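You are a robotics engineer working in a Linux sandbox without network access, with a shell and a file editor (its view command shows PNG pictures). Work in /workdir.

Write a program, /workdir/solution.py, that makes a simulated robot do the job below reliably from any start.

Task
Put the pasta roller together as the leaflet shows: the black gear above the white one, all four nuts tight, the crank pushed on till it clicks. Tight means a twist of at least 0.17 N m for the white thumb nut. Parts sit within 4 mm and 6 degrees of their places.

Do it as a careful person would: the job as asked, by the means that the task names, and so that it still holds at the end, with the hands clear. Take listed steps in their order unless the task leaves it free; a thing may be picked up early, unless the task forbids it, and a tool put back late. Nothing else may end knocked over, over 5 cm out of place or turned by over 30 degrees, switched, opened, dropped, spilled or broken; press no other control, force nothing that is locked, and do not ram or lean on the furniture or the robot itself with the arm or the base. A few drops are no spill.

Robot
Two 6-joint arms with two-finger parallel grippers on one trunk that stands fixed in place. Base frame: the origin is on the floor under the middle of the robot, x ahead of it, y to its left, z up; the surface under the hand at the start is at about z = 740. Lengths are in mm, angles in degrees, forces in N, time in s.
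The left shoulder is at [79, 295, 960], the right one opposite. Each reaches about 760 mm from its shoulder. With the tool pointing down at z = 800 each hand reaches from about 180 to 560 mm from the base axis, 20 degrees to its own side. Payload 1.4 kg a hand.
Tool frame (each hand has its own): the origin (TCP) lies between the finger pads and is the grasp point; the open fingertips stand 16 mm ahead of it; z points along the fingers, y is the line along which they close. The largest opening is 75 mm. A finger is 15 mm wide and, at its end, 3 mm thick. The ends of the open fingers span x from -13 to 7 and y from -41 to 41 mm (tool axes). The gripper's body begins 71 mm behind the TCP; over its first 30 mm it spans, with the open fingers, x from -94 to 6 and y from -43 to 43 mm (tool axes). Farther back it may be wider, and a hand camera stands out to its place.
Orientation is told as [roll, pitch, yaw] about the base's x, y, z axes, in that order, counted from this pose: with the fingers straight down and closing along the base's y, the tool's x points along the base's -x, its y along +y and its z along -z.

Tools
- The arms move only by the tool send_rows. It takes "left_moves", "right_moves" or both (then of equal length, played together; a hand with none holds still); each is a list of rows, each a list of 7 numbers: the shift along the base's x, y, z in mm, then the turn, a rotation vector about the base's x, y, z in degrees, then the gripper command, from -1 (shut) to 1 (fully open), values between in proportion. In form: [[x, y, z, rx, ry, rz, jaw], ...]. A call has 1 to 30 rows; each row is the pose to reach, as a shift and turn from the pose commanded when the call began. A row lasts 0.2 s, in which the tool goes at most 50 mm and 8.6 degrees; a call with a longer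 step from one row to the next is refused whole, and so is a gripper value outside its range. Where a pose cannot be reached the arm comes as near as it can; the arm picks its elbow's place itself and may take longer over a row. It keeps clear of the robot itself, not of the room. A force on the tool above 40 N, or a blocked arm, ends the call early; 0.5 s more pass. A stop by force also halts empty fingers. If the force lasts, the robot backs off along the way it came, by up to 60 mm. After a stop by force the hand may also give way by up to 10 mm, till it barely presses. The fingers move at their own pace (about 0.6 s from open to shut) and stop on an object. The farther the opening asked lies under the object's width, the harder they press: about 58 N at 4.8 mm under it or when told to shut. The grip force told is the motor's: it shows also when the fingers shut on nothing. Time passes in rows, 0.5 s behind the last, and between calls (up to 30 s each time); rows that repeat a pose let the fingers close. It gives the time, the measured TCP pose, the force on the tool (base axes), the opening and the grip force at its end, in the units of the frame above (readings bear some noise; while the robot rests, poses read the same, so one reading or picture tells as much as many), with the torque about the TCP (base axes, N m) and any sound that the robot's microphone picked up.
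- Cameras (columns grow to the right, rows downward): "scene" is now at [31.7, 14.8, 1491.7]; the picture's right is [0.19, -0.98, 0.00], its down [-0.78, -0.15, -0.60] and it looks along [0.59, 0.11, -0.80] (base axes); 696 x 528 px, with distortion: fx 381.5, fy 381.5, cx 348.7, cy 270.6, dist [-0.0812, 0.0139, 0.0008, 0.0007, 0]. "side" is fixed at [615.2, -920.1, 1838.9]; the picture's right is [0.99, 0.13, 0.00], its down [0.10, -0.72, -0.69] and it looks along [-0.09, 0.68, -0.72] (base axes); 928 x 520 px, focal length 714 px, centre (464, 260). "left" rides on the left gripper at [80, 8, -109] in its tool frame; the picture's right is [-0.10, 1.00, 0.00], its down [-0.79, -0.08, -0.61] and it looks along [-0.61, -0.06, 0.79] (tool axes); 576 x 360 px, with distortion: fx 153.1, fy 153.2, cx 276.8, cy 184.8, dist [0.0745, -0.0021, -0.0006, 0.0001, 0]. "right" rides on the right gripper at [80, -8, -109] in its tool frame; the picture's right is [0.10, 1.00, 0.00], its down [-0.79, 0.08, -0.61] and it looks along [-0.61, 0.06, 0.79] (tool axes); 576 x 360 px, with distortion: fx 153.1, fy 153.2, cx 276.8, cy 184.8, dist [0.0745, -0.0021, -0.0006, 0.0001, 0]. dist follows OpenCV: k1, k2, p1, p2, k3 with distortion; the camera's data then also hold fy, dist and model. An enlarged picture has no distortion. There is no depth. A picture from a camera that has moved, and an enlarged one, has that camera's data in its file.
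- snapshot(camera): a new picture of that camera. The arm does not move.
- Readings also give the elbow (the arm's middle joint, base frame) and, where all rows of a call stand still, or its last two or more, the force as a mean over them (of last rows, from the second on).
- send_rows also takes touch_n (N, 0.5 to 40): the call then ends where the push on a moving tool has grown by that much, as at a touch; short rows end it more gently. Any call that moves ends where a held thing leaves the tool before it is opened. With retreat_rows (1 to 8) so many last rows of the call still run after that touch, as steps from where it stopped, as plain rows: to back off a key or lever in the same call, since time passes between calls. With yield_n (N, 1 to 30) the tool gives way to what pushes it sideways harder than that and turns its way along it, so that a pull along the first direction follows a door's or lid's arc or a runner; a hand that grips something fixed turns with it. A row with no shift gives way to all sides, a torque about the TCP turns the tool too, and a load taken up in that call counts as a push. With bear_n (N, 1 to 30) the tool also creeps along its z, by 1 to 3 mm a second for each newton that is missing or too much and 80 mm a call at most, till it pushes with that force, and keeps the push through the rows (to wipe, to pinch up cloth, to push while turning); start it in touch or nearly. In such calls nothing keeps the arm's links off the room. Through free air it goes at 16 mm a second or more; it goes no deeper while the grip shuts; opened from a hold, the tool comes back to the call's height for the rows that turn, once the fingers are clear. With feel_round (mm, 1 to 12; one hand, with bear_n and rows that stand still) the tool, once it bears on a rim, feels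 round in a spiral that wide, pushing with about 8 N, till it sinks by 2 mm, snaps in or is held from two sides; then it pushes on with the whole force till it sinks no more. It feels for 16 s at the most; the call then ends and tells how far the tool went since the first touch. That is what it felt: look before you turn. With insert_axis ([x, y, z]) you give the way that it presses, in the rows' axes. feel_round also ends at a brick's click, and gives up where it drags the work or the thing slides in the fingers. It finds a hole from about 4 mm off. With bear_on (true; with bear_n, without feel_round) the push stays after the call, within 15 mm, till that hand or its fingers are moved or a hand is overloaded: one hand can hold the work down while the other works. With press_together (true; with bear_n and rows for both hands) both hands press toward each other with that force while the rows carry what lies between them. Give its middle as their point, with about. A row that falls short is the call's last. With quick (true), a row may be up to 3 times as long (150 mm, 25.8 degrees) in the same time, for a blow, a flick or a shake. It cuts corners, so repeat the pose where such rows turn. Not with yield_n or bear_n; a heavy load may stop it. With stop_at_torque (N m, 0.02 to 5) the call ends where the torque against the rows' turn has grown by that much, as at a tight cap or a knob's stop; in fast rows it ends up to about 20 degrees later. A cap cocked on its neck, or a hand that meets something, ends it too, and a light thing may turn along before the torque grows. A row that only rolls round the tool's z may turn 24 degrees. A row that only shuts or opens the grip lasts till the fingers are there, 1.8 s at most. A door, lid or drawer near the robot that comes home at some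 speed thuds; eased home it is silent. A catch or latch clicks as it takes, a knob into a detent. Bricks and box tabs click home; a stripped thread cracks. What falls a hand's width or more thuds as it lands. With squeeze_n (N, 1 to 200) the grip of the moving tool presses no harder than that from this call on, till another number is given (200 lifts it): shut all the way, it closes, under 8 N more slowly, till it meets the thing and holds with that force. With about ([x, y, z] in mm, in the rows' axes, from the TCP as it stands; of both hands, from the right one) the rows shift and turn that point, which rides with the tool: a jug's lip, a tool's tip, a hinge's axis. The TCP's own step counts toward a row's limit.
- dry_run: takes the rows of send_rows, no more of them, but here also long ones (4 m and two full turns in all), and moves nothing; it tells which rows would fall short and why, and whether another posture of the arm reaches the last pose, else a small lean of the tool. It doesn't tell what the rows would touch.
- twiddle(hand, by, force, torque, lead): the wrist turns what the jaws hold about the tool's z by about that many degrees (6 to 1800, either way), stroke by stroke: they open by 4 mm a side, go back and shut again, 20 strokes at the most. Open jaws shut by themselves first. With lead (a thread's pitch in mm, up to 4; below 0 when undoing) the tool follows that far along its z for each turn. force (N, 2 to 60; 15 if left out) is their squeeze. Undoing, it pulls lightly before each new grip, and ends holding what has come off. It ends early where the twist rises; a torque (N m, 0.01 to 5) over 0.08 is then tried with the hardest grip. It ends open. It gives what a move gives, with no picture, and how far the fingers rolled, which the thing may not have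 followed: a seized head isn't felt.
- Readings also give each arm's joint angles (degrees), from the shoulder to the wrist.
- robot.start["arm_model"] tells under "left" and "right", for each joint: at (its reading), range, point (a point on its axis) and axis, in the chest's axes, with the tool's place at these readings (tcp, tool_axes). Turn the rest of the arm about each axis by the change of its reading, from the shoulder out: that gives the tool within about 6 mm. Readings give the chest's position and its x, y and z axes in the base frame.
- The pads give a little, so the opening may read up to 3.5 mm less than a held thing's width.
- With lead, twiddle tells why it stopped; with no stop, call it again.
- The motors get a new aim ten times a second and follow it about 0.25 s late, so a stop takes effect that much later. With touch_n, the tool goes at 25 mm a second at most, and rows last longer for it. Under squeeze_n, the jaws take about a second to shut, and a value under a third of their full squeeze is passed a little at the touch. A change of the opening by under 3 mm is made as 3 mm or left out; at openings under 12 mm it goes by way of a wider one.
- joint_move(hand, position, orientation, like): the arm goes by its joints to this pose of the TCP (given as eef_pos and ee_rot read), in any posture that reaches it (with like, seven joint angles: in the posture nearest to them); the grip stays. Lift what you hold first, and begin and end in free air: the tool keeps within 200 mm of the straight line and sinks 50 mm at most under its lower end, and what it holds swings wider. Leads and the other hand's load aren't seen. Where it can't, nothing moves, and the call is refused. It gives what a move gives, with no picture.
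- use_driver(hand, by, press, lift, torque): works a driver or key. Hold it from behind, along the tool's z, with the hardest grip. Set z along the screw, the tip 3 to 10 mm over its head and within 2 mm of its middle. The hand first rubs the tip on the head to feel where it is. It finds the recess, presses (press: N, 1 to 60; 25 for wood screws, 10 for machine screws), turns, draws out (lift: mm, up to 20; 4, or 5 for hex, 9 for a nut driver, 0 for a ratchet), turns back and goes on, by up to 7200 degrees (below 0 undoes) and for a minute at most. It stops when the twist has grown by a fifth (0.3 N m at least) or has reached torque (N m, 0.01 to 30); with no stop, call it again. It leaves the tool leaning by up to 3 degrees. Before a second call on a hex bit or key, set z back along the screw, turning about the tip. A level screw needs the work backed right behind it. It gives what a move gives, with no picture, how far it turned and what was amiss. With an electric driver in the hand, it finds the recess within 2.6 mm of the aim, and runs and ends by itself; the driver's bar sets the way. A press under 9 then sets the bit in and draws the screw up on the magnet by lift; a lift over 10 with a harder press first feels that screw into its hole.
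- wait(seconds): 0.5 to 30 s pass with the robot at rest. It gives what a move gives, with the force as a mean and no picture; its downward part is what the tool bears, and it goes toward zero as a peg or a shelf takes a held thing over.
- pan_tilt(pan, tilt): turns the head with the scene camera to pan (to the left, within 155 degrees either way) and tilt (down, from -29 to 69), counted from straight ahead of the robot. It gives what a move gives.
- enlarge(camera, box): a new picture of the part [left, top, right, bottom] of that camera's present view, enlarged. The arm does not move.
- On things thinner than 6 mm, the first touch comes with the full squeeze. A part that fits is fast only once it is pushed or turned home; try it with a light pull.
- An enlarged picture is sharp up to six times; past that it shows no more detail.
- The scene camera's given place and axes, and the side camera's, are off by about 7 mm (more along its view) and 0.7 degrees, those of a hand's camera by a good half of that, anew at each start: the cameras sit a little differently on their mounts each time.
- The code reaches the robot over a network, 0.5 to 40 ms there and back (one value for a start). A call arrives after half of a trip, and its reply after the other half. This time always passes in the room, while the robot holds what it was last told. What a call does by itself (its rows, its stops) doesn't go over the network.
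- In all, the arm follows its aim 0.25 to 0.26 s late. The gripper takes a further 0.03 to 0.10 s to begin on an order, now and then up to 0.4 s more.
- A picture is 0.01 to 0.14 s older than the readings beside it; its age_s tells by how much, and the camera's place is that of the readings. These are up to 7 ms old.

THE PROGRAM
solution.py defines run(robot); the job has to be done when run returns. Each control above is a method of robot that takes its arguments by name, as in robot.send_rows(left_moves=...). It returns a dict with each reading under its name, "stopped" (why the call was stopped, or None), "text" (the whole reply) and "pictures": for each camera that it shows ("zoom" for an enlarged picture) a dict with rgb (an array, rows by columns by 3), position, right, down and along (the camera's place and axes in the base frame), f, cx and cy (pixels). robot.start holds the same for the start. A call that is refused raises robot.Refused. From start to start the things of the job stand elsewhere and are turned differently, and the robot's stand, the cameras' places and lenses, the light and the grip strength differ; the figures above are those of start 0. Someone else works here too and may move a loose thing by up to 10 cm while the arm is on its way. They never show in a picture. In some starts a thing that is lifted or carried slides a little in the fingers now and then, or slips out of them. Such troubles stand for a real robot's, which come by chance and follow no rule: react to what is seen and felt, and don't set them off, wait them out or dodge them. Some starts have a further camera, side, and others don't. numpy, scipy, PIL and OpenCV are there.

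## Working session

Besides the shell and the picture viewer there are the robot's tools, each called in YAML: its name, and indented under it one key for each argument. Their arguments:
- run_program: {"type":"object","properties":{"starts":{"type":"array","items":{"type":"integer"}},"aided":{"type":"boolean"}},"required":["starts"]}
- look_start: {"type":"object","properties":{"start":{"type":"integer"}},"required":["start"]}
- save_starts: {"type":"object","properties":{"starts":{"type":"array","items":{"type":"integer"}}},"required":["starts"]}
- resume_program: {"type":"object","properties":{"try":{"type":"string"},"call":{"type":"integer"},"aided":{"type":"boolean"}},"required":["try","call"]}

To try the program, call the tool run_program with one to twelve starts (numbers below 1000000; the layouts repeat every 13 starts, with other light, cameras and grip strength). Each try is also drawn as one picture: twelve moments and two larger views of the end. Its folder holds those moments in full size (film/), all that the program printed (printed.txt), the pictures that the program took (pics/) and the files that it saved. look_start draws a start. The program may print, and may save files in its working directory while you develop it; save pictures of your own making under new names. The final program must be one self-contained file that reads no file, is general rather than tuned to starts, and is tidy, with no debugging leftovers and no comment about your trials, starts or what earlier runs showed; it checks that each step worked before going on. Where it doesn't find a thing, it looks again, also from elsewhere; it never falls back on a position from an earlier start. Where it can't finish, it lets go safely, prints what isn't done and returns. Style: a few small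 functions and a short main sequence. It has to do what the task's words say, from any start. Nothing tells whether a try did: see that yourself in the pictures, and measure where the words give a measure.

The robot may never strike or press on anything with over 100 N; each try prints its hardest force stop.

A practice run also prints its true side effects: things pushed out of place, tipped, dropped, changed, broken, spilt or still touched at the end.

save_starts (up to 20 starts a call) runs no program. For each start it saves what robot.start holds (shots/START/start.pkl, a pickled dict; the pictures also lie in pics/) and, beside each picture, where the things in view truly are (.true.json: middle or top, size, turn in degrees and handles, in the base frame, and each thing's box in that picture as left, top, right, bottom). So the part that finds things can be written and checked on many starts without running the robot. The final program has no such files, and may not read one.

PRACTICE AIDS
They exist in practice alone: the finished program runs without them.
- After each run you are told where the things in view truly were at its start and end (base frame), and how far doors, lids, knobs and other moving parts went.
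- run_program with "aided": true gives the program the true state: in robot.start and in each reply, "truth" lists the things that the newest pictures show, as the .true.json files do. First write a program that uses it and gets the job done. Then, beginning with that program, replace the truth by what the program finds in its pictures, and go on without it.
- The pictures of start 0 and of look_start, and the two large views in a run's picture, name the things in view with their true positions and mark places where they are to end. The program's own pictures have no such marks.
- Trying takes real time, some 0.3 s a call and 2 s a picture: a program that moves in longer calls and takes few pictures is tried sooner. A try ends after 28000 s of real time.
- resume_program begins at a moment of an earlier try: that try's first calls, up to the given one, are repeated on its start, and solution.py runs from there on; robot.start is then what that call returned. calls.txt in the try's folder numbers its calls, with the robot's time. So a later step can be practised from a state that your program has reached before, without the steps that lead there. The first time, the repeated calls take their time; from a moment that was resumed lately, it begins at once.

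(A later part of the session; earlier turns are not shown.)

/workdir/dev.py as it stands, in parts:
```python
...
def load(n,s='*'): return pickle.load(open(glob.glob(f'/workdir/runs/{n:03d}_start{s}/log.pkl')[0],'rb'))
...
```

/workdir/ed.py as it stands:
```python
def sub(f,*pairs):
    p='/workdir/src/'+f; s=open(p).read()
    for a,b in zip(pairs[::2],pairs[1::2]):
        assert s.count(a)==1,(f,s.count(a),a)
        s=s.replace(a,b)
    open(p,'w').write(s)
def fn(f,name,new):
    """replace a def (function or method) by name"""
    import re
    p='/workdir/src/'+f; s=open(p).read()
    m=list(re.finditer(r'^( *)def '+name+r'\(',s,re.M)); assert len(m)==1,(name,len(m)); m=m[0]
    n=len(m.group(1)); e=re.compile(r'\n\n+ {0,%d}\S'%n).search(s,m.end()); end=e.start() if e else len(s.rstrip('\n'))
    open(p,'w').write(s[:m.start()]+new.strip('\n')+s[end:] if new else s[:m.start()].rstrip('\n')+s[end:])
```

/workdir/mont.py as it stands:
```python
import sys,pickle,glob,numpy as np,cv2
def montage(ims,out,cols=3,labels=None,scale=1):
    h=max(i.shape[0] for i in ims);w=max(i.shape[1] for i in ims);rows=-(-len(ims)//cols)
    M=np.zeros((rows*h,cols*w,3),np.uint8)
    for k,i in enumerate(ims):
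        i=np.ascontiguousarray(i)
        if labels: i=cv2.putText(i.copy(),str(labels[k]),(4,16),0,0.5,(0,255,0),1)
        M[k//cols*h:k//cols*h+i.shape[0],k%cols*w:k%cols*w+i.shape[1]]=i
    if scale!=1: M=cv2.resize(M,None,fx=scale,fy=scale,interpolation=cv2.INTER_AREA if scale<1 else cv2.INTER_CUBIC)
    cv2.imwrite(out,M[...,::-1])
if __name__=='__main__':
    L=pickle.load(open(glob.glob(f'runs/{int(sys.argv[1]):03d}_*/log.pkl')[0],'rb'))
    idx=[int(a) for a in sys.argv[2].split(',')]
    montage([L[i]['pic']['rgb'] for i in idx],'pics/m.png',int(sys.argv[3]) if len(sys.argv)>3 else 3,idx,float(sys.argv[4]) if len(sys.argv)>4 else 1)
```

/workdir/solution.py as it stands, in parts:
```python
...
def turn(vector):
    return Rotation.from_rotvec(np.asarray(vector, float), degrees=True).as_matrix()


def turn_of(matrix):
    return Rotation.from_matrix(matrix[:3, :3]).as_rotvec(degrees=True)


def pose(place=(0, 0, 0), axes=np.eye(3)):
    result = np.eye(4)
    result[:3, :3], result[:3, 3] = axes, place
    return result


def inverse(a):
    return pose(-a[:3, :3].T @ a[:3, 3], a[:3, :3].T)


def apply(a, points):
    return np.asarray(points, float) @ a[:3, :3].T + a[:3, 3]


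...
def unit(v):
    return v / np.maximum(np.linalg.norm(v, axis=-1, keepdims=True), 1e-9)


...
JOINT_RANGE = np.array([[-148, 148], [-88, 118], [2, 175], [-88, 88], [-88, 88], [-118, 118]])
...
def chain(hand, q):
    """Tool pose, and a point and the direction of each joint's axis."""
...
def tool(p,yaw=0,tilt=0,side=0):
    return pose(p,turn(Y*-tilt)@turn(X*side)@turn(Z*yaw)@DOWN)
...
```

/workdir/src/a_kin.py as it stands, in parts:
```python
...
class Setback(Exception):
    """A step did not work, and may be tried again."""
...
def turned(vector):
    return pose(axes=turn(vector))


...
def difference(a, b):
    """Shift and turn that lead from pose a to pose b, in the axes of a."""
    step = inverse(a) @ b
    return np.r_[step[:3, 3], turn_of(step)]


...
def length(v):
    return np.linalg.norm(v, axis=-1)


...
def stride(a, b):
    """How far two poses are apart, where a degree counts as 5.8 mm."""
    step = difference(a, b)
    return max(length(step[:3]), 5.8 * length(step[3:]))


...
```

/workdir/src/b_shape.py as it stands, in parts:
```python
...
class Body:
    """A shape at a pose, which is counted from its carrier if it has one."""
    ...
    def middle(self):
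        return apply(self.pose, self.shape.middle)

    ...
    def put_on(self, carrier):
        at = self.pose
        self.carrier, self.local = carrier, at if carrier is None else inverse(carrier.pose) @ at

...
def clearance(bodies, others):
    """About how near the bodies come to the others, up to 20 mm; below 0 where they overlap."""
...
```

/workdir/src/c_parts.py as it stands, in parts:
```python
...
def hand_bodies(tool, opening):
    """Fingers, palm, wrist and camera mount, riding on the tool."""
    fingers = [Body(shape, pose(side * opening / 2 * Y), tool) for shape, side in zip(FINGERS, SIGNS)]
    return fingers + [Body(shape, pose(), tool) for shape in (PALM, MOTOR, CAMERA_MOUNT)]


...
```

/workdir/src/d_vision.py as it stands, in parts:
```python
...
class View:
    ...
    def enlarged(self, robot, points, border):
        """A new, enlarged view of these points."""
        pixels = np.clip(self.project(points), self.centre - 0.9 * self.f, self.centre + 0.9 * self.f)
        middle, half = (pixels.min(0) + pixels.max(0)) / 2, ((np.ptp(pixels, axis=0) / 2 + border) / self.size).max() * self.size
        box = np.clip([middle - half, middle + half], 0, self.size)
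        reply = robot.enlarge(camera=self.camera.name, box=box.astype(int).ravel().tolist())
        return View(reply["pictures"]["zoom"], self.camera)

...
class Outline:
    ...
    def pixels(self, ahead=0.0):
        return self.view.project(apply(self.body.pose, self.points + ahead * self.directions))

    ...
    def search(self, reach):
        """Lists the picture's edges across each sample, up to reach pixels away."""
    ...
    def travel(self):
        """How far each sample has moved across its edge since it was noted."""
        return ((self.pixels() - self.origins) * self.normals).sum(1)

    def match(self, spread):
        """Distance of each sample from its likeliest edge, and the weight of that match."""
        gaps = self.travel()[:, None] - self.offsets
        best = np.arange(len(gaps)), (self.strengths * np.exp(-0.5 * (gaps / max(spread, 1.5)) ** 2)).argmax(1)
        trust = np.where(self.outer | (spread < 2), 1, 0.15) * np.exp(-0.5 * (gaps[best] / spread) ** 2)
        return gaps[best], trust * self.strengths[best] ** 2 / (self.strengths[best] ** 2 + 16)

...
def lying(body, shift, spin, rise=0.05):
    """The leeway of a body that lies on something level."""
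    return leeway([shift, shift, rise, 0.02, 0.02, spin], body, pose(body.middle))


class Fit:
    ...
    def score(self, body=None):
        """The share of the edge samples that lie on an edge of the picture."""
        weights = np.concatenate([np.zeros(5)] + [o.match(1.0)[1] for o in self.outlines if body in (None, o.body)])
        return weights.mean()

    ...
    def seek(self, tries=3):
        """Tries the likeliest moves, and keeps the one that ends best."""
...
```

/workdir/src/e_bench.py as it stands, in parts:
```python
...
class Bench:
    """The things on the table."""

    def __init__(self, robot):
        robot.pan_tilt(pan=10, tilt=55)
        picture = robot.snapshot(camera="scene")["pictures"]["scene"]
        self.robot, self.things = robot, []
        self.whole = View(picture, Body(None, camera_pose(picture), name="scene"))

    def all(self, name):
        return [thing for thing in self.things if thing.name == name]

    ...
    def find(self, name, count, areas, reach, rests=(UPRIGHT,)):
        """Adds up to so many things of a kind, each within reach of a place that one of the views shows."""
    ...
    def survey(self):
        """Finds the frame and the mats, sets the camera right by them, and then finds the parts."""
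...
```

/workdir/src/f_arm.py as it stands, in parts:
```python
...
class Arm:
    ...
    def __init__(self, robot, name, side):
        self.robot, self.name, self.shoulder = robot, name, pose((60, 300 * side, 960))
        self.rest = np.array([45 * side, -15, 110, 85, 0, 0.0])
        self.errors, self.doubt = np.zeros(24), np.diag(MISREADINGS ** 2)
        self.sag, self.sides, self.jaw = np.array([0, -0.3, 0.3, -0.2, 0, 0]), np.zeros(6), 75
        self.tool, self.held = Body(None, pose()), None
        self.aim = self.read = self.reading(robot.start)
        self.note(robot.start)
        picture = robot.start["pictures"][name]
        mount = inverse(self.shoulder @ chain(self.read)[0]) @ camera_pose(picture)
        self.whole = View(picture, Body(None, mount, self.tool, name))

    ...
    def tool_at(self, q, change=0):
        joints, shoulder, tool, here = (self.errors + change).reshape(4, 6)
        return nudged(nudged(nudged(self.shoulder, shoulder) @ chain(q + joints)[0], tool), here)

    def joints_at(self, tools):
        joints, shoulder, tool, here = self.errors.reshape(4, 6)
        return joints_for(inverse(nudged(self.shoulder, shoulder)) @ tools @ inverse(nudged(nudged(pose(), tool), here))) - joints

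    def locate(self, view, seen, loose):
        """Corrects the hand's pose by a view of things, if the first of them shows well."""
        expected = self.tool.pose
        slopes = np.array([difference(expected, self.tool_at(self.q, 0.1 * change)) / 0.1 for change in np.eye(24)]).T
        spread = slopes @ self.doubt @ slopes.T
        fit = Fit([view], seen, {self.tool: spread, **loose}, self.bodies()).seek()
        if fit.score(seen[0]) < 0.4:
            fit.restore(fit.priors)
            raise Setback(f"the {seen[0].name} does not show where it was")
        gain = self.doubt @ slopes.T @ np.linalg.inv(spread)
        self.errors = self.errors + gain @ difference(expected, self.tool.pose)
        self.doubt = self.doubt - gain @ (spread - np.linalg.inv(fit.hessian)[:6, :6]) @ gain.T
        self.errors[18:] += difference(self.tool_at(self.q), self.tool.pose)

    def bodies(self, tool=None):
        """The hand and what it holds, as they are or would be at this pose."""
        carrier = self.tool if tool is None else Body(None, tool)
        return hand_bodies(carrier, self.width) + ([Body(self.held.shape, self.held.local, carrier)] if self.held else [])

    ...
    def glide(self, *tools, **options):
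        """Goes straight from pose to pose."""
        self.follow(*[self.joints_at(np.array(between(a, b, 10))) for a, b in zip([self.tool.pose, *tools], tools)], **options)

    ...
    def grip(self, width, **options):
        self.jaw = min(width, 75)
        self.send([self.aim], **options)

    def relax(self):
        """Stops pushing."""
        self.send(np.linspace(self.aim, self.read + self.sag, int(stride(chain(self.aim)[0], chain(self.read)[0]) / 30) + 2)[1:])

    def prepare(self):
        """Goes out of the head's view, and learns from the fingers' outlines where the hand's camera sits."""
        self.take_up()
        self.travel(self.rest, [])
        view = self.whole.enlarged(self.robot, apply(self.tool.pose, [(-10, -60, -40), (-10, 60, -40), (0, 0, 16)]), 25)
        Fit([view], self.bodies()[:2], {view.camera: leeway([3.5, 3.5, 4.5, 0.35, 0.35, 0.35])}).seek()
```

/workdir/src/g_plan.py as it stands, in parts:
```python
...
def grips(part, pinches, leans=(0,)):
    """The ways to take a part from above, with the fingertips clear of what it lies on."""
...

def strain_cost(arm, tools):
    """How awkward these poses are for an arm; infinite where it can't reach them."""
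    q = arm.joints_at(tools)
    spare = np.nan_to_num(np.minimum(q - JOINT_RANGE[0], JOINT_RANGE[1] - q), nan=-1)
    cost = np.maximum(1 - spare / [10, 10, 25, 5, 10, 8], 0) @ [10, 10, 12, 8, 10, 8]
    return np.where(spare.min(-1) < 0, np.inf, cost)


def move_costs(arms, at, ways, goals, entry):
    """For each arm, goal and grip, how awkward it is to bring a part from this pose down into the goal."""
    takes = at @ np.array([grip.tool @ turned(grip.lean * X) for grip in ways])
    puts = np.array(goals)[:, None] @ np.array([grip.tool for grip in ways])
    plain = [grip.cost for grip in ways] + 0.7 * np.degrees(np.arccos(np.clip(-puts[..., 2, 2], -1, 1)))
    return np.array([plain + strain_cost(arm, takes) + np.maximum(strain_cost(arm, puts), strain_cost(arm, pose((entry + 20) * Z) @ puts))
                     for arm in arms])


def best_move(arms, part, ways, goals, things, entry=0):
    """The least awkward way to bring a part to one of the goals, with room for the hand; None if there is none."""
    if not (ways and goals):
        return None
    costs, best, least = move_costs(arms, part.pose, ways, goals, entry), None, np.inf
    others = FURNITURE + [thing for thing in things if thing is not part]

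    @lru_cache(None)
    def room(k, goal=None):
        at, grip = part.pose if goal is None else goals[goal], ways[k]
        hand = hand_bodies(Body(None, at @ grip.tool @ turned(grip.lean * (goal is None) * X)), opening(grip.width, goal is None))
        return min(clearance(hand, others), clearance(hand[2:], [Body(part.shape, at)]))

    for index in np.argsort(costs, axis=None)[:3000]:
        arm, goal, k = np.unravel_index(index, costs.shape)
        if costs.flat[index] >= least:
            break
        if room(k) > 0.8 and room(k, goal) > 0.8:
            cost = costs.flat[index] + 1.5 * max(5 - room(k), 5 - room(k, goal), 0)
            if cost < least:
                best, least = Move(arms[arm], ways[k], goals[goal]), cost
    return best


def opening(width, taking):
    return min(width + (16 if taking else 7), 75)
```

```bash
cd /workdir && cat > /tmp/e.py <<'E'
import sys; sys.path.insert(0,'/workdir')
from ed import *
fn('g_plan.py','move_costs','''
def move_costs(arms, at, ways, goals, entry):
    """For each arm, goal and grip, how awkward it is to bring a part from this pose down into the goal."""
    takes = at @ np.array([grip.tool @ turned(grip.lean * X) for grip in ways])
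    puts = np.array(goals)[:, None] @ np.array([grip.tool for grip in ways])
    plain = [grip.cost for grip in ways] + 0.7 * np.degrees(np.arccos(np.clip(-puts[..., 2, 2], -1, 1)))
    ends = np.array([takes, takes @ pose(-50 * Z)]), np.array([puts, pose((entry + 20) * Z) @ puts])
    return np.array([plain + sum(reach_cost(arm, end).max(0) for end in ends) for arm in arms])
''')
sub('g_plan.py','def strain_cost','def reach_cost')
E
python /tmp/e.py
cat > src/h_job.py <<'E'


# ---------------------------------------------------------------- handling parts

WORK_PLACE = pose((335, 85, TABLE_Z), turn(-90 * Z))  # where both hands reach all over the frame


class Job:
    def __init__(self, robot):
        self.arms = [Arm(robot, "left", 1), Arm(robot, "right", -1)]
        for arm in self.arms:
            arm.prepare()
        self.bench = Bench(robot)
        self.things = self.bench.things

    def get_bearings(self):
        """Finds the things, and lets each hand see its side of the bench."""
        self.bench.survey()
        self.frame, = self.bench.all("frame")
        if self.frame.pose[1, 0] > 0:
            self.frame.local = self.frame.local @ turned(180 * Z)
        for arm in self.arms:
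            mat = min(self.bench.all("mat"), key=lambda thing: length(thing.middle - arm.shoulder[:3, 3]))
            x, y, _ = mat.middle - arm.shoulder[:3, 3]
            for roll in (0, 80):
                arm.travel(np.array([np.degrees(np.arctan2(y, x)), 20, 95, 55, 0, roll]), self.things)
                self.look(arm, mat)

    def look(self, arm, thing, points=None):
        """Measures where the hand is beside a thing, and how a part sits in the hand."""
        view = arm.whole.enlarged(arm.robot, thing.vertices if points is None else points, 35)
        near = [other for other in self.things if other not in (thing, arm.held) and length(other.middle - thing.middle) < 220]
        arm.locate(view, [thing, *near], {thing: lying(thing, 2, 60 / length(thing.shape.half))})

    def use(self, arm):
        """Takes the other hand out of the way."""
        for other in self.arms:
            if other is not arm and np.abs(other.q - other.rest).max() > 5:
                other.travel(other.rest, self.things)

    def take(self, part, arm, grip):
        """Shuts a hand on a part."""
        self.use(arm)
        grasp = grip.tool @ turned(grip.lean * X)
        hovers = (grasp @ pose(-back * Z) for back in range(25, 200, 5))
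        hover = next(at for at in hovers if clearance(hand_bodies(Body(None, part.pose @ at), 0), [part]) > 12)
        arm.jaw = opening(grip.width, True)
        arm.travel(np.clip(arm.joints_at(part.pose @ hover), *JOINT_RANGE), self.things)
        self.look(arm, part)
        arm.glide(part.pose @ hover, part.pose @ grasp, pace=20)
        arm.grip(0)
        if not grip.width - 4.5 < arm.width < grip.width + 4:
            raise Setback(f"the fingers missed the {part.name}")
        arm.held = part
        part.put_on(arm.tool)

    def let_go(self, arm, carrier=None):
        arm.relax()
        part, arm.held = arm.held, None
        part.put_on(carrier)
        arm.grip(opening(arm.width + 2, False))
        aways = (arm.tool.pose @ pose(-back * Z) for back in range(15, 200, 5))
        arm.glide(next(at for at in aways if clearance(hand_bodies(Body(None, at), 0), [part]) > 8), pace=25)

    def fetch_frame(self):
        """Draws the frame to the work place, by one post after the other."""
        frame = self.frame
        for _ in range(4):
            posts = [middle for middle, _, _ in KINDS["frame"].pinches]
            gaps = length(apply(WORK_PLACE, posts) - apply(frame.pose, posts))
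            if gaps.max() < 10:
                return
            move = best_move(self.arms, frame, grips(frame, [gaps.argmax()]), [WORK_PLACE], self.things, -20) or \
                best_move(self.arms, frame, grips(frame, [gaps.argmin()]), [WORK_PLACE], self.things, -20)
            self.take(frame, move.arm, move.grip)
            move.arm.glide(WORK_PLACE @ inverse(frame.local), pace=15, push=14 * unit(WORK_PLACE[:3, 3] - frame.pose[:3, 3]))
            self.let_go(move.arm)
            self.use(None)
            self.bench.find_again(frame)


def steps(job):
    return [job.get_bearings, job.fetch_frame]
E
cat >> src/e_bench.py <<'E'

    def find_again(self, thing):
        """Looks for a thing around the place where it was last."""
        self.things.remove(thing)
        found = self.find(thing.name, 1, [(self.view(thing.middle, 160), thing.middle)], 130)
        for body in found:
            twins = [body.pose @ turned(spin * Z) for spin in range(0, 360, KINDS[thing.name].rests[UPRIGHT])]
            thing.carrier, thing.local = None, min(twins, key=lambda twin: stride(twin, thing.pose))
            self.things.remove(body)
        self.things.append(thing)
        return bool(found)
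E
cat > src/zdev.py <<'E'


# ================================================================ dev harness
import pickle as _pk, json as _js, os as _os, time as _tm, traceback as _tb, re as _re
np.set_printoptions(precision=2, suppress=True, linewidth=220)
_F = open('log.txt', 'w'); _S = dict(calls=0, t=0, n=0, truth=None)
_os.makedirs('v', exist_ok=True)
def log(*a): print('%d %.0fs' % (_S['calls'], _S['t']), *a, file=_F, flush=True)
class _Robot:
    def __init__(s, r): s._r = r; s.start = r.start; s.Refused = r.Refused
    def __getattr__(s, n):
        f = getattr(s._r, n)
        def g(**k):
            try: r = f(**k)
            except s._r.Refused as e:
                log('REFUSED', n, str(e)[:300]); raise
            _S['calls'] += 1; _S['t'] = r.get('time_s', _S['t'])
            if r.get('truth'): _S['truth'] = r['truth']
            extra = [l for l in r['text'].split('\n') if l.strip() and not _re.match(r'(left|right)[_ ]|time_s|chest|head pan', l)]
            if extra and n not in ('enlarge', 'snapshot'): log('TEXT', n, ' | '.join(extra)[:400])
            return r
        return g
_SH = [k.shape for k in KINDS.values()] + FINGERS + [PALM, MOTOR, CAMERA_MOUNT] + [b.shape for b in FURNITURE]
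class _P(_pk.Pickler):
    def persistent_id(s, o):
        if isinstance(o, _Robot): return 'robot'
        if isinstance(o, Shape) and o in _SH: return _SH.index(o)
        if isinstance(o, type) and globals().get(o.__name__) is o and o.__name__ in ('Job', 'Arm', 'Bench', 'Body', 'View', 'Grip', 'Move', 'Shape'): return o.__name__
def _load(path, robot):
    class U(_pk.Unpickler):
        def persistent_load(s, i): return robot if i == 'robot' else _SH[i] if isinstance(i, int) else globals()[i]
    return U(open(path, 'rb')).load()
def _wrap(cls, name):
    def deco(f):
        old = getattr(cls, name) if cls else globals()[name]
        new = lambda *a, **k: f(old, *a, **k)
        setattr(cls, name, new) if cls else globals().__setitem__(name, new)
    return deco
def _draw(fit):
    v = fit.views[0]
    if not hasattr(v, '_im'):
        _S['n'] += 1; v._n = _S['calls']; v._im = v.image.astype(np.uint8)
    for o in fit.outlines:
        for p, k in zip(o.pixels(), o.match(1.0)[1]):
            cv2.circle(v._im, tuple(np.round(p * 16).astype(int)), 6, (0, 255, 0) if k > 0.4 else (255, 0, 255), -1, cv2.LINE_AA, 4)
    cv2.imwrite('v/%d.jpg' % v._n, v._im[..., ::-1])
@_wrap(Fit, 'seek')
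def _(old, s, *a):
    cam = s.views[0].camera.name
    if cam != 'scene' and _CFG.get('fits'):
        _P(open('v/%d_%s.pkl' % (_S['calls'], s.seen[0].name.split(' ')[-1]), 'wb')).dump((s.views, s.seen, s.others, s.loose, s.stiffness))
    t = _tm.process_time(); r = old(s, *a)
    if cam != 'scene':
        _draw(s); log('  fit', cam, s.seen[0].name, 'f%.0f score %.2f/%.2f' % (s.views[0].f, s.score(s.seen[0]), s.score()), *[difference(p, b.local) for p, b in zip(s.priors, s.loose)], 'cpu %.1f' % (_tm.process_time() - t))
    return r
@_wrap(Arm, 'play')
def _(old, s, stops, *a, **k):
    q0 = s.q; r = old(s, stops, *a, **k); T = s.tool_at(stops[-1])
    log('  go', s.name[0], len(stops), T[:3, 3].round(0), 'err', (s.tool.pose - T)[:3, 3].round(1), 'dq', s.q - stops[-1], 'sd', s.sides.round(0), 'w', s.width)
    _MOV.append((s.name, q0, np.array(stops), s.q, s.sides, s.sag.copy(), s.held and s.held.name, k.get('push', a[0] if a else None)))
    return r
@_wrap(Arm, 'grip')
def _(old, s, w, **k):
    old(s, w, **k); log('  grip', s.name[0], round(w, 1), s.width, s.reply[s.name + '_finger_force'])
@_wrap(None, 'best_move')
def _(old, arms, part, *a, **k):
    t = _tm.process_time(); m = old(arms, part, *a, **k)
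    log(' plan', part.name, part.middle.round(0), m and (m.arm.name, 'pinch', int(m.grip.pinch), 'lean', m.grip.lean, m.grip.tool[:3, 3], m.grip.tool[:3, 2], 'q', m.arm.joints_at(part.pose @ m.grip.tool).round(), 'to', m.goal[:3, 3].round(0), m.arm.joints_at(m.goal @ m.grip.tool).round()), 'cpu %.1f' % (_tm.process_time() - t))
    return m
@_wrap(Bench, 'find')
def _(old, s, name, *a, **k):
    r = old(s, name, *a, **k); log(' found', name, *[np.r_[b.middle, turn_of(b.pose)].round(0) for b in r]); return r
@_wrap(Setback, '__init__')
def _(old, s, *a):
    log('SETBACK', *a); Exception.__init__(s, *a)
_MOV = []
def run(robot):
    global _CFG
    _CFG = _js.loads(_CONFIG); robot = _Robot(robot); first = 0
    start = _re.search(r'start(\d+)', _os.getcwd()).group(1)
    if 'from' in _CFG:
        run_no, first = _CFG['from'].get(start) if isinstance(_CFG['from'], dict) else _CFG['from']
        job, _S['calls'] = _load('/workdir/runs/%03d_start%s/ck%d.pkl' % (run_no, start, first), robot)
    else:
        job = Job(robot)
    try:
        for k in _CFG.get('steps') or range(first, min(len(steps(job)), _CFG.get('to', 99))):
            log('STEP', k)
            globals()[k](job) if isinstance(k, str) else persist(job, steps(job)[k]) if _CFG.get('persist') else steps(job)[k]()
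            if not isinstance(k, str):
                _P(open('ck%d.pkl' % (k + 1), 'wb')).dump((job, _S['calls'])); log('CK', k + 1)
    except Exception:
        log(_tb.format_exc()); print(_tb.format_exc()[-300:])
    finally:
        _pk.dump(_MOV, open('mov.pkl', 'wb'))
E
cat > build.py <<'E'
import sys,glob,os
src=''.join(open(f).read() for f in sorted(glob.glob('/workdir/src/[a-y]_*.py')))
if len(sys.argv)>1:
    src+='\n_CONFIG=%r\n'%sys.argv[1]+open('/workdir/src/zdev.py').read()
    if os.path.exists('/workdir/src/zexp.py'): src+=open('/workdir/src/zexp.py').read()
compile(src,'s','exec'); open('/workdir/solution.py','w').write(src); print(src.count('\n'),'lines')
E
python build.py '{"fits":1}'; python - <<'E'
from dev import *
for q in ([45,-15,110,85,0,0],[10,20,95,55,0,0]): print(chain(q)[0][:3,2:]+[[0,60],[0,300],[0,960]])
E
head -5 runs/008_start6/calls.txt
```

```text
1131 lines
[[   0.    170.99]
 [  -0.    410.99]
 [  -1.   1013.12]]
[[  0.17 410.68]
 [  0.03 361.83]
 [ -0.98 914.63]]
1 2.4 s send_rows
2 3.3 s send_rows
3 4.5 s pan_tilt
4 4.5 s snapshot
5 4.6 s enlarge
```

```bash
cd /workdir && sed -i 's/\[45 \* side, -15, 110, 85, 0, 0.0\]/[45 * side, -2, 100, 82, 0, 0.0]/' src/f_arm.py && python build.py '{"fits":1}'
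```

```text
1131 lines
```

run_program:
  starts: [0,1,6,9]

```text
start 0: the program ran to its end; ended at 20 s after 14 calls; force stops 0; side effects: none; picture: runs/009_start0/film.png
truly, at the start (base frame, mm): red roller frame middle [521.0, 111.0, 808.0], turned -108.0 degrees; white-geared roller middle [437.0, 423.0, 770.0], turned 2.0 degrees; feed table middle [581.0, 483.0, 785.0], turned -88.0 degrees; bridge plate middle [586.0, 348.0, 753.0], turned 2.0 degrees; black-geared roller middle [507.0, 417.0, 770.0], turned 2.0 degrees; feed table middle [669.0, 486.0, 785.0], turned -88.0 degrees; bridge plate middle [666.0, 351.0, 753.0], turned 2.0 degrees; brass bearing block middle [449.0, -86.0, 765.0], turned -92.0 degrees; brass bearing block middle [447.0, -152.0, 765.0], turned -92.0 degrees; brass bearing block middle [445.0, -218.0, 765.0], turned -92.0 degrees; brass bearing block middle [443.0, -284.0, 765.0], turned -92.0 degrees; flour tray middle [608.0, -129.0, 758.0], turned -92.0 degrees; white thumb nut middle [516.0, -88.0, 756.0], turned 88.0 degrees; white thumb nut middle [514.0, -154.0, 756.0], turned 88.0 degrees; white thumb nut middle [512.0, -220.0, 756.0], turned 88.0 degrees; white thumb nut middle [510.0, -286.0, 756.0], turned 88.0 degrees
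truly, at the end (base frame, mm): red roller frame middle [521.0, 111.0, 808.0], turned -108.0 degrees; white-geared roller middle [437.0, 423.0, 770.0], turned 2.0 degrees; feed table middle [581.0, 483.0, 785.0], turned -88.0 degrees; bridge plate middle [586.0, 348.0, 753.0], turned 2.0 degrees; black-geared roller middle [507.0, 417.0, 770.0], turned 2.0 degrees; feed table middle [669.0, 486.0, 785.0], turned -88.0 degrees; bridge plate middle [666.0, 351.0, 753.0], turned 2.0 degrees; brass bearing block middle [449.0, -86.0, 765.0], turned -92.0 degrees; brass bearing block middle [447.0, -152.0, 765.0], turned -92.0 degrees; brass bearing block middle [445.0, -218.0, 765.0], turned -92.0 degrees; brass bearing block middle [443.0, -284.0, 765.0], turned -92.0 degrees; flour tray middle [608.0, -129.0, 758.0], turned -92.0 degrees; white thumb nut middle [516.0, -88.0, 756.0], turned 88.0 degrees; white thumb nut middle [514.0, -154.0, 756.0], turned 88.0 degrees; white thumb nut middle [512.0, -220.0, 756.0], turned 88.0 degrees; white thumb nut middle [510.0, -286.0, 756.0], turned 88.0 degrees
ing, 2, 60 / length(thing.shape.half))})
    ~~~~~~~~~~^^^^^^^^^^^^^^^^^^^^^^^^^^^^^^^^^^^^^^^^^^^^^^^^^^^^^^^^^^^^^^^^^^^^^^^^^^^^^^^
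  File "solution.py", line 799, in locate
    raise Setback(f"the {seen[0].name} does not show where it was")
<run_path>.Setback: the mat does not show where it was

start 1: the program ran to its end; ended at 27 s after 18 calls; force stops 0; side effects: none; picture: runs/009_start1/film.png
truly, at the start (base frame, mm): red roller frame middle [535.0, 151.0, 808.0], turned -74.0 degrees; white-geared roller middle [434.0, 436.0, 770.0], turned 0.0 degrees; feed table middle [580.0, 490.0, 785.0], turned -90.0 degrees; bridge plate middle [580.0, 355.0, 753.0], turned 0.0 degrees; black-geared roller middle [504.0, 426.0, 770.0], turned 0.0 degrees; feed table middle [668.0, 490.0, 785.0], turned -90.0 degrees; bridge plate middle [660.0, 355.0, 753.0], turned 0.0 degrees; brass bearing block middle [427.0, -78.0, 765.0], turned -86.0 degrees; brass bearing block middle [431.0, -144.0, 765.0], turned -86.0 degrees; brass bearing block middle [435.0, -210.0, 765.0], turned -86.0 degrees; brass bearing block middle [439.0, -275.0, 765.0], turned -86.0 degrees; flour tray middle [589.0, -107.0, 758.0], turned -86.0 degrees; white thumb nut middle [494.0, -74.0, 756.0], turned 94.0 degrees; white thumb nut middle [498.0, -140.0, 756.0], turned 94.0 degrees; white thumb nut middle [502.0, -205.0, 756.0], turned 94.0 degrees; white thumb nut middle [506.0, -271.0, 756.0], turned 94.0 degrees
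truly, at the end (base frame, mm): red roller frame middle [535.0, 151.0, 808.0], turned -74.0 degrees; white-geared roller middle [434.0, 436.0, 770.0], turned 0.0 degrees; feed table middle [580.0, 490.0, 785.0], turned -90.0 degrees; bridge plate middle [580.0, 355.0, 753.0], turned 0.0 degrees; black-geared roller middle [504.0, 426.0, 770.0], turned 0.0 degrees; feed table middle [668.0, 490.0, 785.0], turned -90.0 degrees; bridge plate middle [660.0, 355.0, 753.0], turned 0.0 degrees; brass bearing block middle [427.0, -78.0, 765.0], turned -86.0 degrees; brass bearing block middle [431.0, -144.0, 765.0], turned -86.0 degrees; brass bearing block middle [435.0, -210.0, 765.0], turned -86.0 degrees; brass bearing block middle [439.0, -275.0, 765.0], turned -86.0 degrees; flour tray middle [589.0, -107.0, 758.0], turned -86.0 degrees; white thumb nut middle [494.0, -74.0, 756.0], turned 94.0 degrees; white thumb nut middle [498.0, -140.0, 756.0], turned 94.0 degrees; white thumb nut middle [502.0, -205.0, 756.0], turned 94.0 degrees; white thumb nut middle [506.0, -271.0, 756.0], turned 94.0 degrees
ing, 2, 60 / length(thing.shape.half))})
    ~~~~~~~~~~^^^^^^^^^^^^^^^^^^^^^^^^^^^^^^^^^^^^^^^^^^^^^^^^^^^^^^^^^^^^^^^^^^^^^^^^^^^^^^^
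  File "solution.py", line 799, in locate
    raise Setback(f"the {seen[0].name} does not show where it was")
<run_path>.Setback: the mat does not show where it was

start 6: the program ran to its end; ended at 21 s after 14 calls; force stops 0; side effects: none; picture: runs/009_start6/film.png
truly, at the start (base frame, mm): red roller frame middle [544.0, 92.0, 808.0], turned -102.0 degrees; white-geared roller middle [422.0, 403.0, 770.0], turned 2.0 degrees; feed table middle [567.0, 462.0, 785.0], turned -88.0 degrees; bridge plate middle [570.0, 327.0, 753.0], turned 2.0 degrees; black-geared roller middle [493.0, 396.0, 770.0], turned 2.0 degrees; feed table middle [654.0, 464.0, 785.0], turned -88.0 degrees; bridge plate middle [650.0, 329.0, 753.0], turned 2.0 degrees; brass bearing block middle [435.0, -91.0, 765.0], turned -90.0 degrees; brass bearing block middle [435.0, -157.0, 765.0], turned -90.0 degrees; brass bearing block middle [435.0, -223.0, 765.0], turned -90.0 degrees; brass bearing block middle [435.0, -289.0, 765.0], turned -90.0 degrees; flour tray middle [595.0, -130.0, 758.0], turned -90.0 degrees; white thumb nut middle [502.0, -91.0, 756.0], turned 90.0 degrees; white thumb nut middle [502.0, -157.0, 756.0], turned 90.0 degrees; white thumb nut middle [502.0, -223.0, 756.0], turned 90.0 degrees; white thumb nut middle [502.0, -289.0, 756.0], turned 90.0 degrees
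truly, at the end (base frame, mm): red roller frame middle [544.0, 92.0, 808.0], turned -102.0 degrees; white-geared roller middle [422.0, 403.0, 770.0], turned 2.0 degrees; feed table middle [567.0, 462.0, 785.0], turned -88.0 degrees; bridge plate middle [570.0, 327.0, 753.0], turned 2.0 degrees; black-geared roller middle [493.0, 396.0, 770.0], turned 2.0 degrees; feed table middle [654.0, 464.0, 785.0], turned -88.0 degrees; bridge plate middle [650.0, 329.0, 753.0], turned 2.0 degrees; brass bearing block middle [435.0, -91.0, 765.0], turned -90.0 degrees; brass bearing block middle [435.0, -157.0, 765.0], turned -90.0 degrees; brass bearing block middle [435.0, -223.0, 765.0], turned -90.0 degrees; brass bearing block middle [435.0, -289.0, 765.0], turned -90.0 degrees; flour tray middle [595.0, -130.0, 758.0], turned -90.0 degrees; white thumb nut middle [502.0, -91.0, 756.0], turned 90.0 degrees; white thumb nut middle [502.0, -157.0, 756.0], turned 90.0 degrees; white thumb nut middle [502.0, -223.0, 756.0], turned 90.0 degrees; white thumb nut middle [502.0, -289.0, 756.0], turned 90.0 degrees
ing, 2, 60 / length(thing.shape.half))})
    ~~~~~~~~~~^^^^^^^^^^^^^^^^^^^^^^^^^^^^^^^^^^^^^^^^^^^^^^^^^^^^^^^^^^^^^^^^^^^^^^^^^^^^^^^
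  File "solution.py", line 799, in locate
    raise Setback(f"the {seen[0].name} does not show where it was")
<run_path>.Setback: the mat does not show where it was

start 9: the program ran to its end; ended at 20 s after 14 calls; force stops 0; side effects: none; picture: runs/009_start9/film.png
truly, at the start (base frame, mm): red roller frame middle [529.0, 146.0, 808.0], turned -109.0 degrees; white-geared roller middle [430.0, 432.0, 770.0], turned 0.0 degrees; feed table middle [575.0, 487.0, 785.0], turned -90.0 degrees; bridge plate middle [576.0, 352.0, 753.0], turned 0.0 degrees; black-geared roller middle [500.0, 423.0, 770.0], turned 0.0 degrees; feed table middle [663.0, 488.0, 785.0], turned -90.0 degrees; bridge plate middle [656.0, 353.0, 753.0], turned 0.0 degrees; brass bearing block middle [425.0, -83.0, 765.0], turned -90.0 degrees; brass bearing block middle [425.0, -149.0, 765.0], turned -90.0 degrees; brass bearing block middle [424.0, -215.0, 765.0], turned -90.0 degrees; brass bearing block middle [424.0, -281.0, 765.0], turned -90.0 degrees; flour tray middle [585.0, -123.0, 758.0], turned -90.0 degrees; white thumb nut middle [492.0, -84.0, 756.0], turned 90.0 degrees; white thumb nut middle [492.0, -150.0, 756.0], turned 90.0 degrees; white thumb nut middle [491.0, -216.0, 756.0], turned 90.0 degrees; white thumb nut middle [491.0, -282.0, 756.0], turned 90.0 degrees
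truly, at the end (base frame, mm): red roller frame middle [529.0, 146.0, 808.0], turned -109.0 degrees; white-geared roller middle [430.0, 432.0, 770.0], turned 0.0 degrees; feed table middle [575.0, 487.0, 785.0], turned -90.0 degrees; bridge plate middle [576.0, 352.0, 753.0], turned 0.0 degrees; black-geared roller middle [500.0, 423.0, 770.0], turned 0.0 degrees; feed table middle [663.0, 488.0, 785.0], turned -90.0 degrees; bridge plate middle [656.0, 353.0, 753.0], turned 0.0 degrees; brass bearing block middle [425.0, -83.0, 765.0], turned -90.0 degrees; brass bearing block middle [425.0, -149.0, 765.0], turned -90.0 degrees; brass bearing block middle [424.0, -215.0, 765.0], turned -90.0 degrees; brass bearing block middle [424.0, -281.0, 765.0], turned -90.0 degrees; flour tray middle [585.0, -123.0, 758.0], turned -90.0 degrees; white thumb nut middle [492.0, -84.0, 756.0], turned 90.0 degrees; white thumb nut middle [492.0, -150.0, 756.0], turned 90.0 degrees; white thumb nut middle [491.0, -216.0, 756.0], turned 90.0 degrees; white thumb nut middle [491.0, -282.0, 756.0], turned 90.0 degrees
ing, 2, 60 / length(thing.shape.half))})
    ~~~~~~~~~~^^^^^^^^^^^^^^^^^^^^^^^^^^^^^^^^^^^^^^^^^^^^^^^^^^^^^^^^^^^^^^^^^^^^^^^^^^^^^^^
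  File "solution.py", line 799, in locate
    raise Setback(f"the {seen[0].name} does not show where it was")
<run_path>.Setback: the mat does not show where it was
```

```bash
cd /workdir; grep -h -e " go " -e " fit " -e TEXT runs/009_start*/log.txt; cat > vm.py <<'E'
import sys,glob,cv2
from mont import montage
# vm.py run start:call,call start:call ... [cols]
ims=[];L=[];cols=3;sc=1
for a in sys.argv[2:]:
    if a[0]=='x': sc=float(a[1:]); continue
    if ':' not in a: cols=int(a); continue
    s,c=a.split(':'); d='runs/%03d_start%s/v/'%(int(sys.argv[1]),s)
    al=sorted(int(f.split('/')[-1][:-4]) for f in glob.glob(d+'*.jpg'))
    for k in (al if not c else c.split(',')):
        k=int(k); k=al[k] if k<0 else k
        ims.append(cv2.imread(d+'%d.jpg'%k)[...,::-1]); L.append(f'{s}:{k}')
montage(ims,'pics/m.png',cols,L,sc)
E
python vm.py 9 0: 1:14,16,18 6:14 9:3,14
```

```text
2 4s   go l 12 [ 214.  454. 1009.] err [-0.5  2.   1.2] dq [-0.18  0.16 -0.45  0.19  0.8  -0.15] sd [ 1. -1.  1.  1.  1. -1.] w 75.0
3 4s   fit left  f413 score 0.80/0.78 [-2.5  -4.21  0.92 -0.28  0.12  0.22] cpu 0.1
5 7s   go r 11 [ 214. -454. 1009.] err [-0.3  0.9 -0.7] dq [ 0.08 -0.12  0.28 -0.06  0.   -0.15] sd [-1. -1.  1.  1.  1. -1.] w 75.0
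6 7s   fit right  f413 score 0.76/0.79 [ 0.53 -4.02  4.53  0.03  0.1  -0.06] cpu 0.1
13 20s   go l 11 [407. 382. 915.] err [-2.4 -0.4  2.3] dq [ 0.21 -0.7   0.41  0.19 -0.45 -0.27] sd [-1.  1. -1. -1. -1.  1.] w 75.0
14 20s   fit left mat f315 score 0.00/0.00 [0. 0. 0. 0. 0. 0.] [0. 0. 0. 0. 0. 0.] cpu 0.0
2 4s   go l 11 [ 214.  454. 1009.] err [-0.6 -1.6 -0.2] dq [-0.1  -0.37  0.39 -0.06 -0.1   0.07] sd [ 1. -1. -1.  1. -1.  1.] w 74.9
3 4s   fit left  f413 score 0.73/0.78 [-1.02 -5.09  3.68 -0.03  0.23 -0.03] cpu 0.1
5 7s   go r 11 [ 214. -454. 1009.] err [0.1 1.1 0.9] dq [ 0.25 -0.23 -0.01  0.14 -0.1  -0.22] sd [-1. -1.  1.  1.  1. -1.] w 74.9
6 7s   fit right  f416 score 0.79/0.85 [-5.65 -3.02  2.75 -0.31 -0.07  0.29] cpu 0.1
13 20s   go l 10 [403. 396. 915.] err [1.  0.1 5. ] dq [ 0.11 -0.73 -0.16  0.1  -0.34 -0.19] sd [-1.  1. -1. -1. -0.  0.] w 74.9
14 20s   fit left mat f306 score 0.84/0.79 [-7.74  6.48 -4.1   3.42 -0.46 -3.63] [-0.77 -3.22  0.    0.    0.    0.07] cpu 0.1
15 24s   go l 16 [455. 375. 930.] err [ 0.1  0.5 -0.5] dq [-0.02 -0.41  0.71 -0.83  0.22  0.15] sd [-1.  1.  1. -1.  1.  1.] w 74.9
16 24s   fit left mat f271 score 0.86/0.75 [ 0.07  1.57  2.28 -0.06 -0.43  0.09] [-1.78  2.6   0.01 -0.   -0.   -0.07] cpu 0.1
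17 27s   go r 14 [ 403. -204.  915.] err [ 0.7 -0.3  4.1] dq [-0.27 -0.21 -0.67  0.69  0.71  1.15] sd [ 1.  1. -1. -1.  1.  1.] w 74.9
18 27s   fit right mat f284 score 0.00/0.00 [0. 0. 0. 0. 0. 0.] [0. 0. 0. 0. 0. 0.] cpu 0.0
2 4s   go l 13 [ 214.  454. 1009.] err [-3.1  0.3  0.2] dq [-0.   -0.34  0.29  0.15  0.8  -0.13] sd [ 1. -1.  1.  1.  1. -1.] w 75.0
3 4s   fit left  f416 score 0.78/0.81 [ 0.39 -2.77 -1.69 -0.1   0.04  0.29] cpu 0.1
5 8s   go r 11 [ 214. -454. 1009.] err [-1.5  2.6 -0.4] dq [ 0.03 -0.55  0.63  0.02  0.2  -0.1 ] sd [-1. -1.  1.  1.  1. -1.] w 75.0
6 8s   fit right  f416 score 0.67/0.75 [ 4.37  5.26 -0.35 -0.06 -0.18 -0.  ] cpu 0.1
13 21s   go l 11 [409. 371. 915.] err [0.  0.2 2.2] dq [ 0.22 -0.45  0.1  -0.05 -0.37  0.14] sd [-1.  1. -1. -1. -1.  0.] w 75.0
14 21s   fit left mat f295 score 0.00/0.00 [0. 0. 0. 0. 0. 0.] [0. 0. 0. 0. 0. 0.] cpu 0.0
2 4s   go l 12 [ 214.  454. 1009.] err [ 0.2 -2.3 -0.7] dq [-0.53 -0.52  0.61 -0.29  0.1   0.1 ] sd [ 1. -1.  1.  1. -1. -1.] w 75.0
3 4s   fit left  f410 score 0.74/0.74 [-0.09 -3.49  2.58 -0.63 -0.09 -0.01] cpu 0.1
5 7s   go r 11 [ 214. -454. 1009.] err [-0.2  1.5  0. ] dq [ 0.16 -0.36  0.31 -0.06  0.1  -0.03] sd [-1. -1.  1.  1.  1. -1.] w 75.0
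6 7s   fit right  f413 score 0.67/0.76 [-2.81 -0.7   0.37 -0.    0.2   0.32] cpu 0.0
13 20s   go l 10 [403. 394. 915.] err [-1.   1.1  1.1] dq [ 0.42 -0.28  0.12  0.06 -0.63 -0.74] sd [-1.  1. -1. -1. -1. -1.] w 75.0
14 20s   fit left mat f300 score 0.00/0.00 [0. 0. 0. 0. 0. 0.] [0. 0. 0. 0. 0. 0.] cpu 0.0
```

View /workdir/pics/m.png

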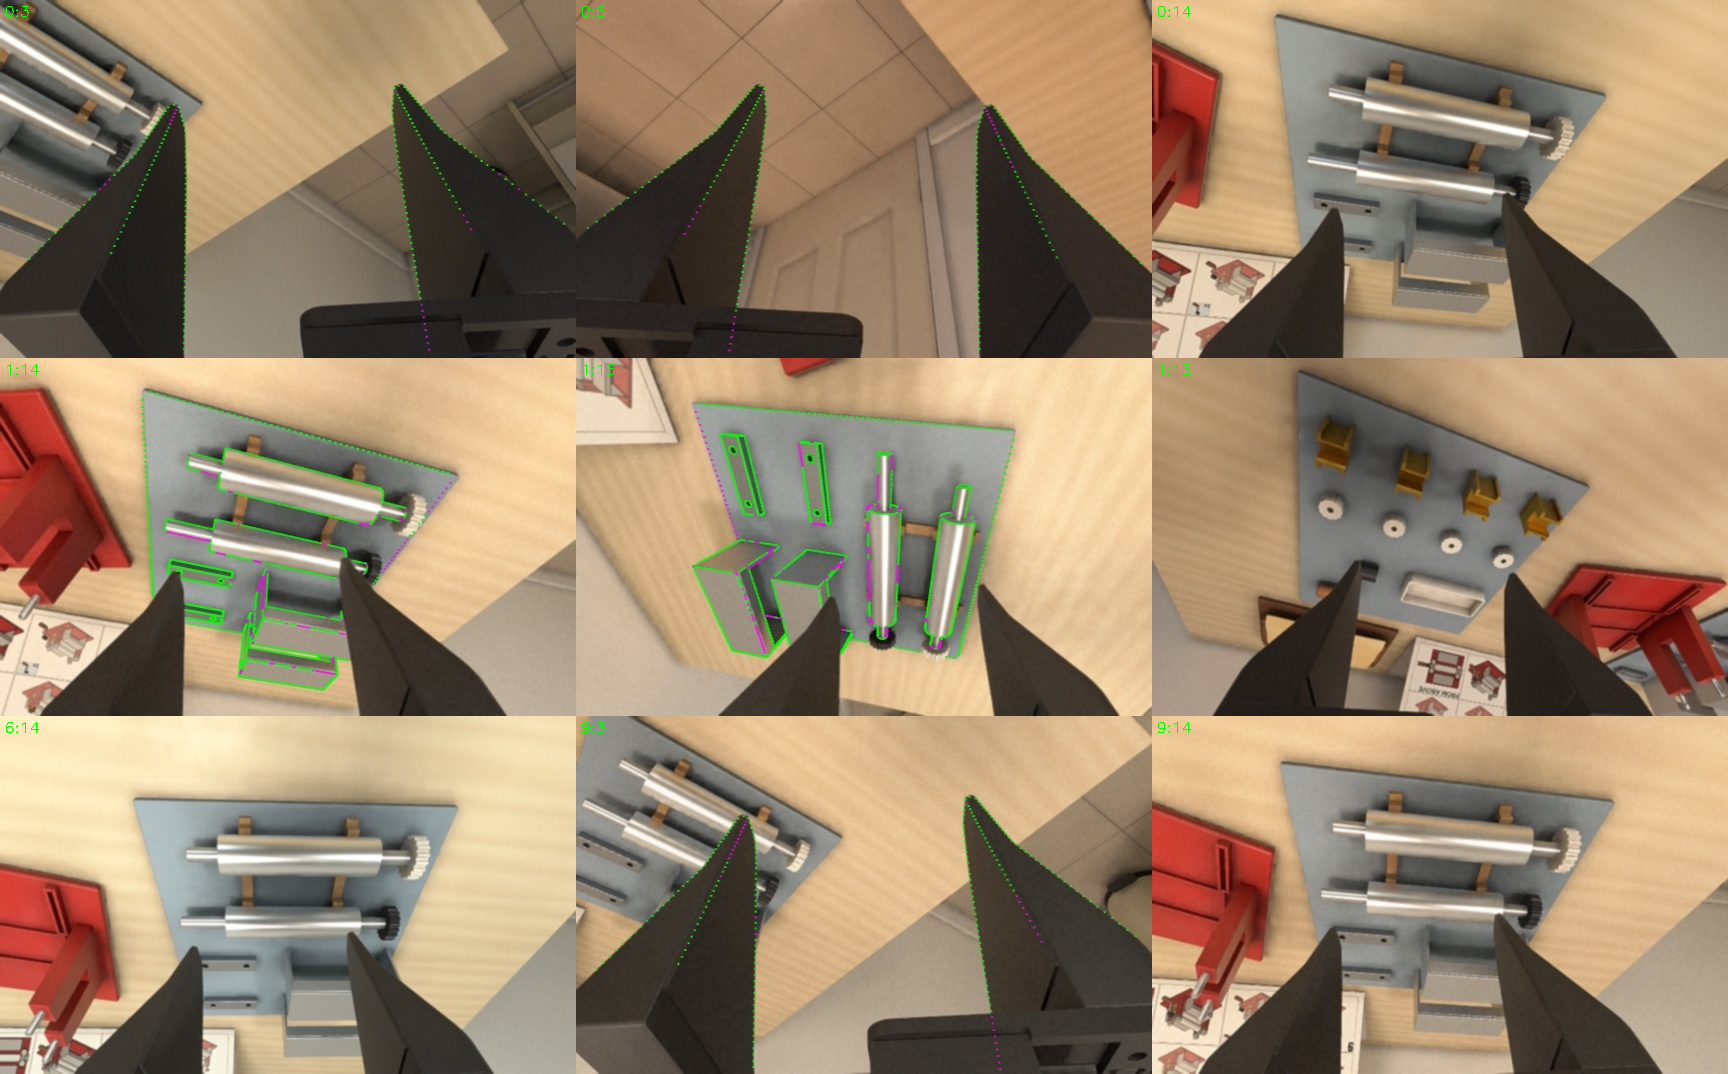

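```bash
cd /workdir && cat > /tmp/e.py <<'E'
import sys; sys.path.insert(0,'/workdir')
from ed import *
sub('f_arm.py','{self.tool: spread, **loose}, self.bodies()).seek()','{self.tool: spread, **loose}, [b for b in self.bodies() if b.shape is not CAMERA_MOUNT]).seek()')
E
python /tmp/e.py; python build.py '{"fits":1}'
```

```text
1131 lines
```

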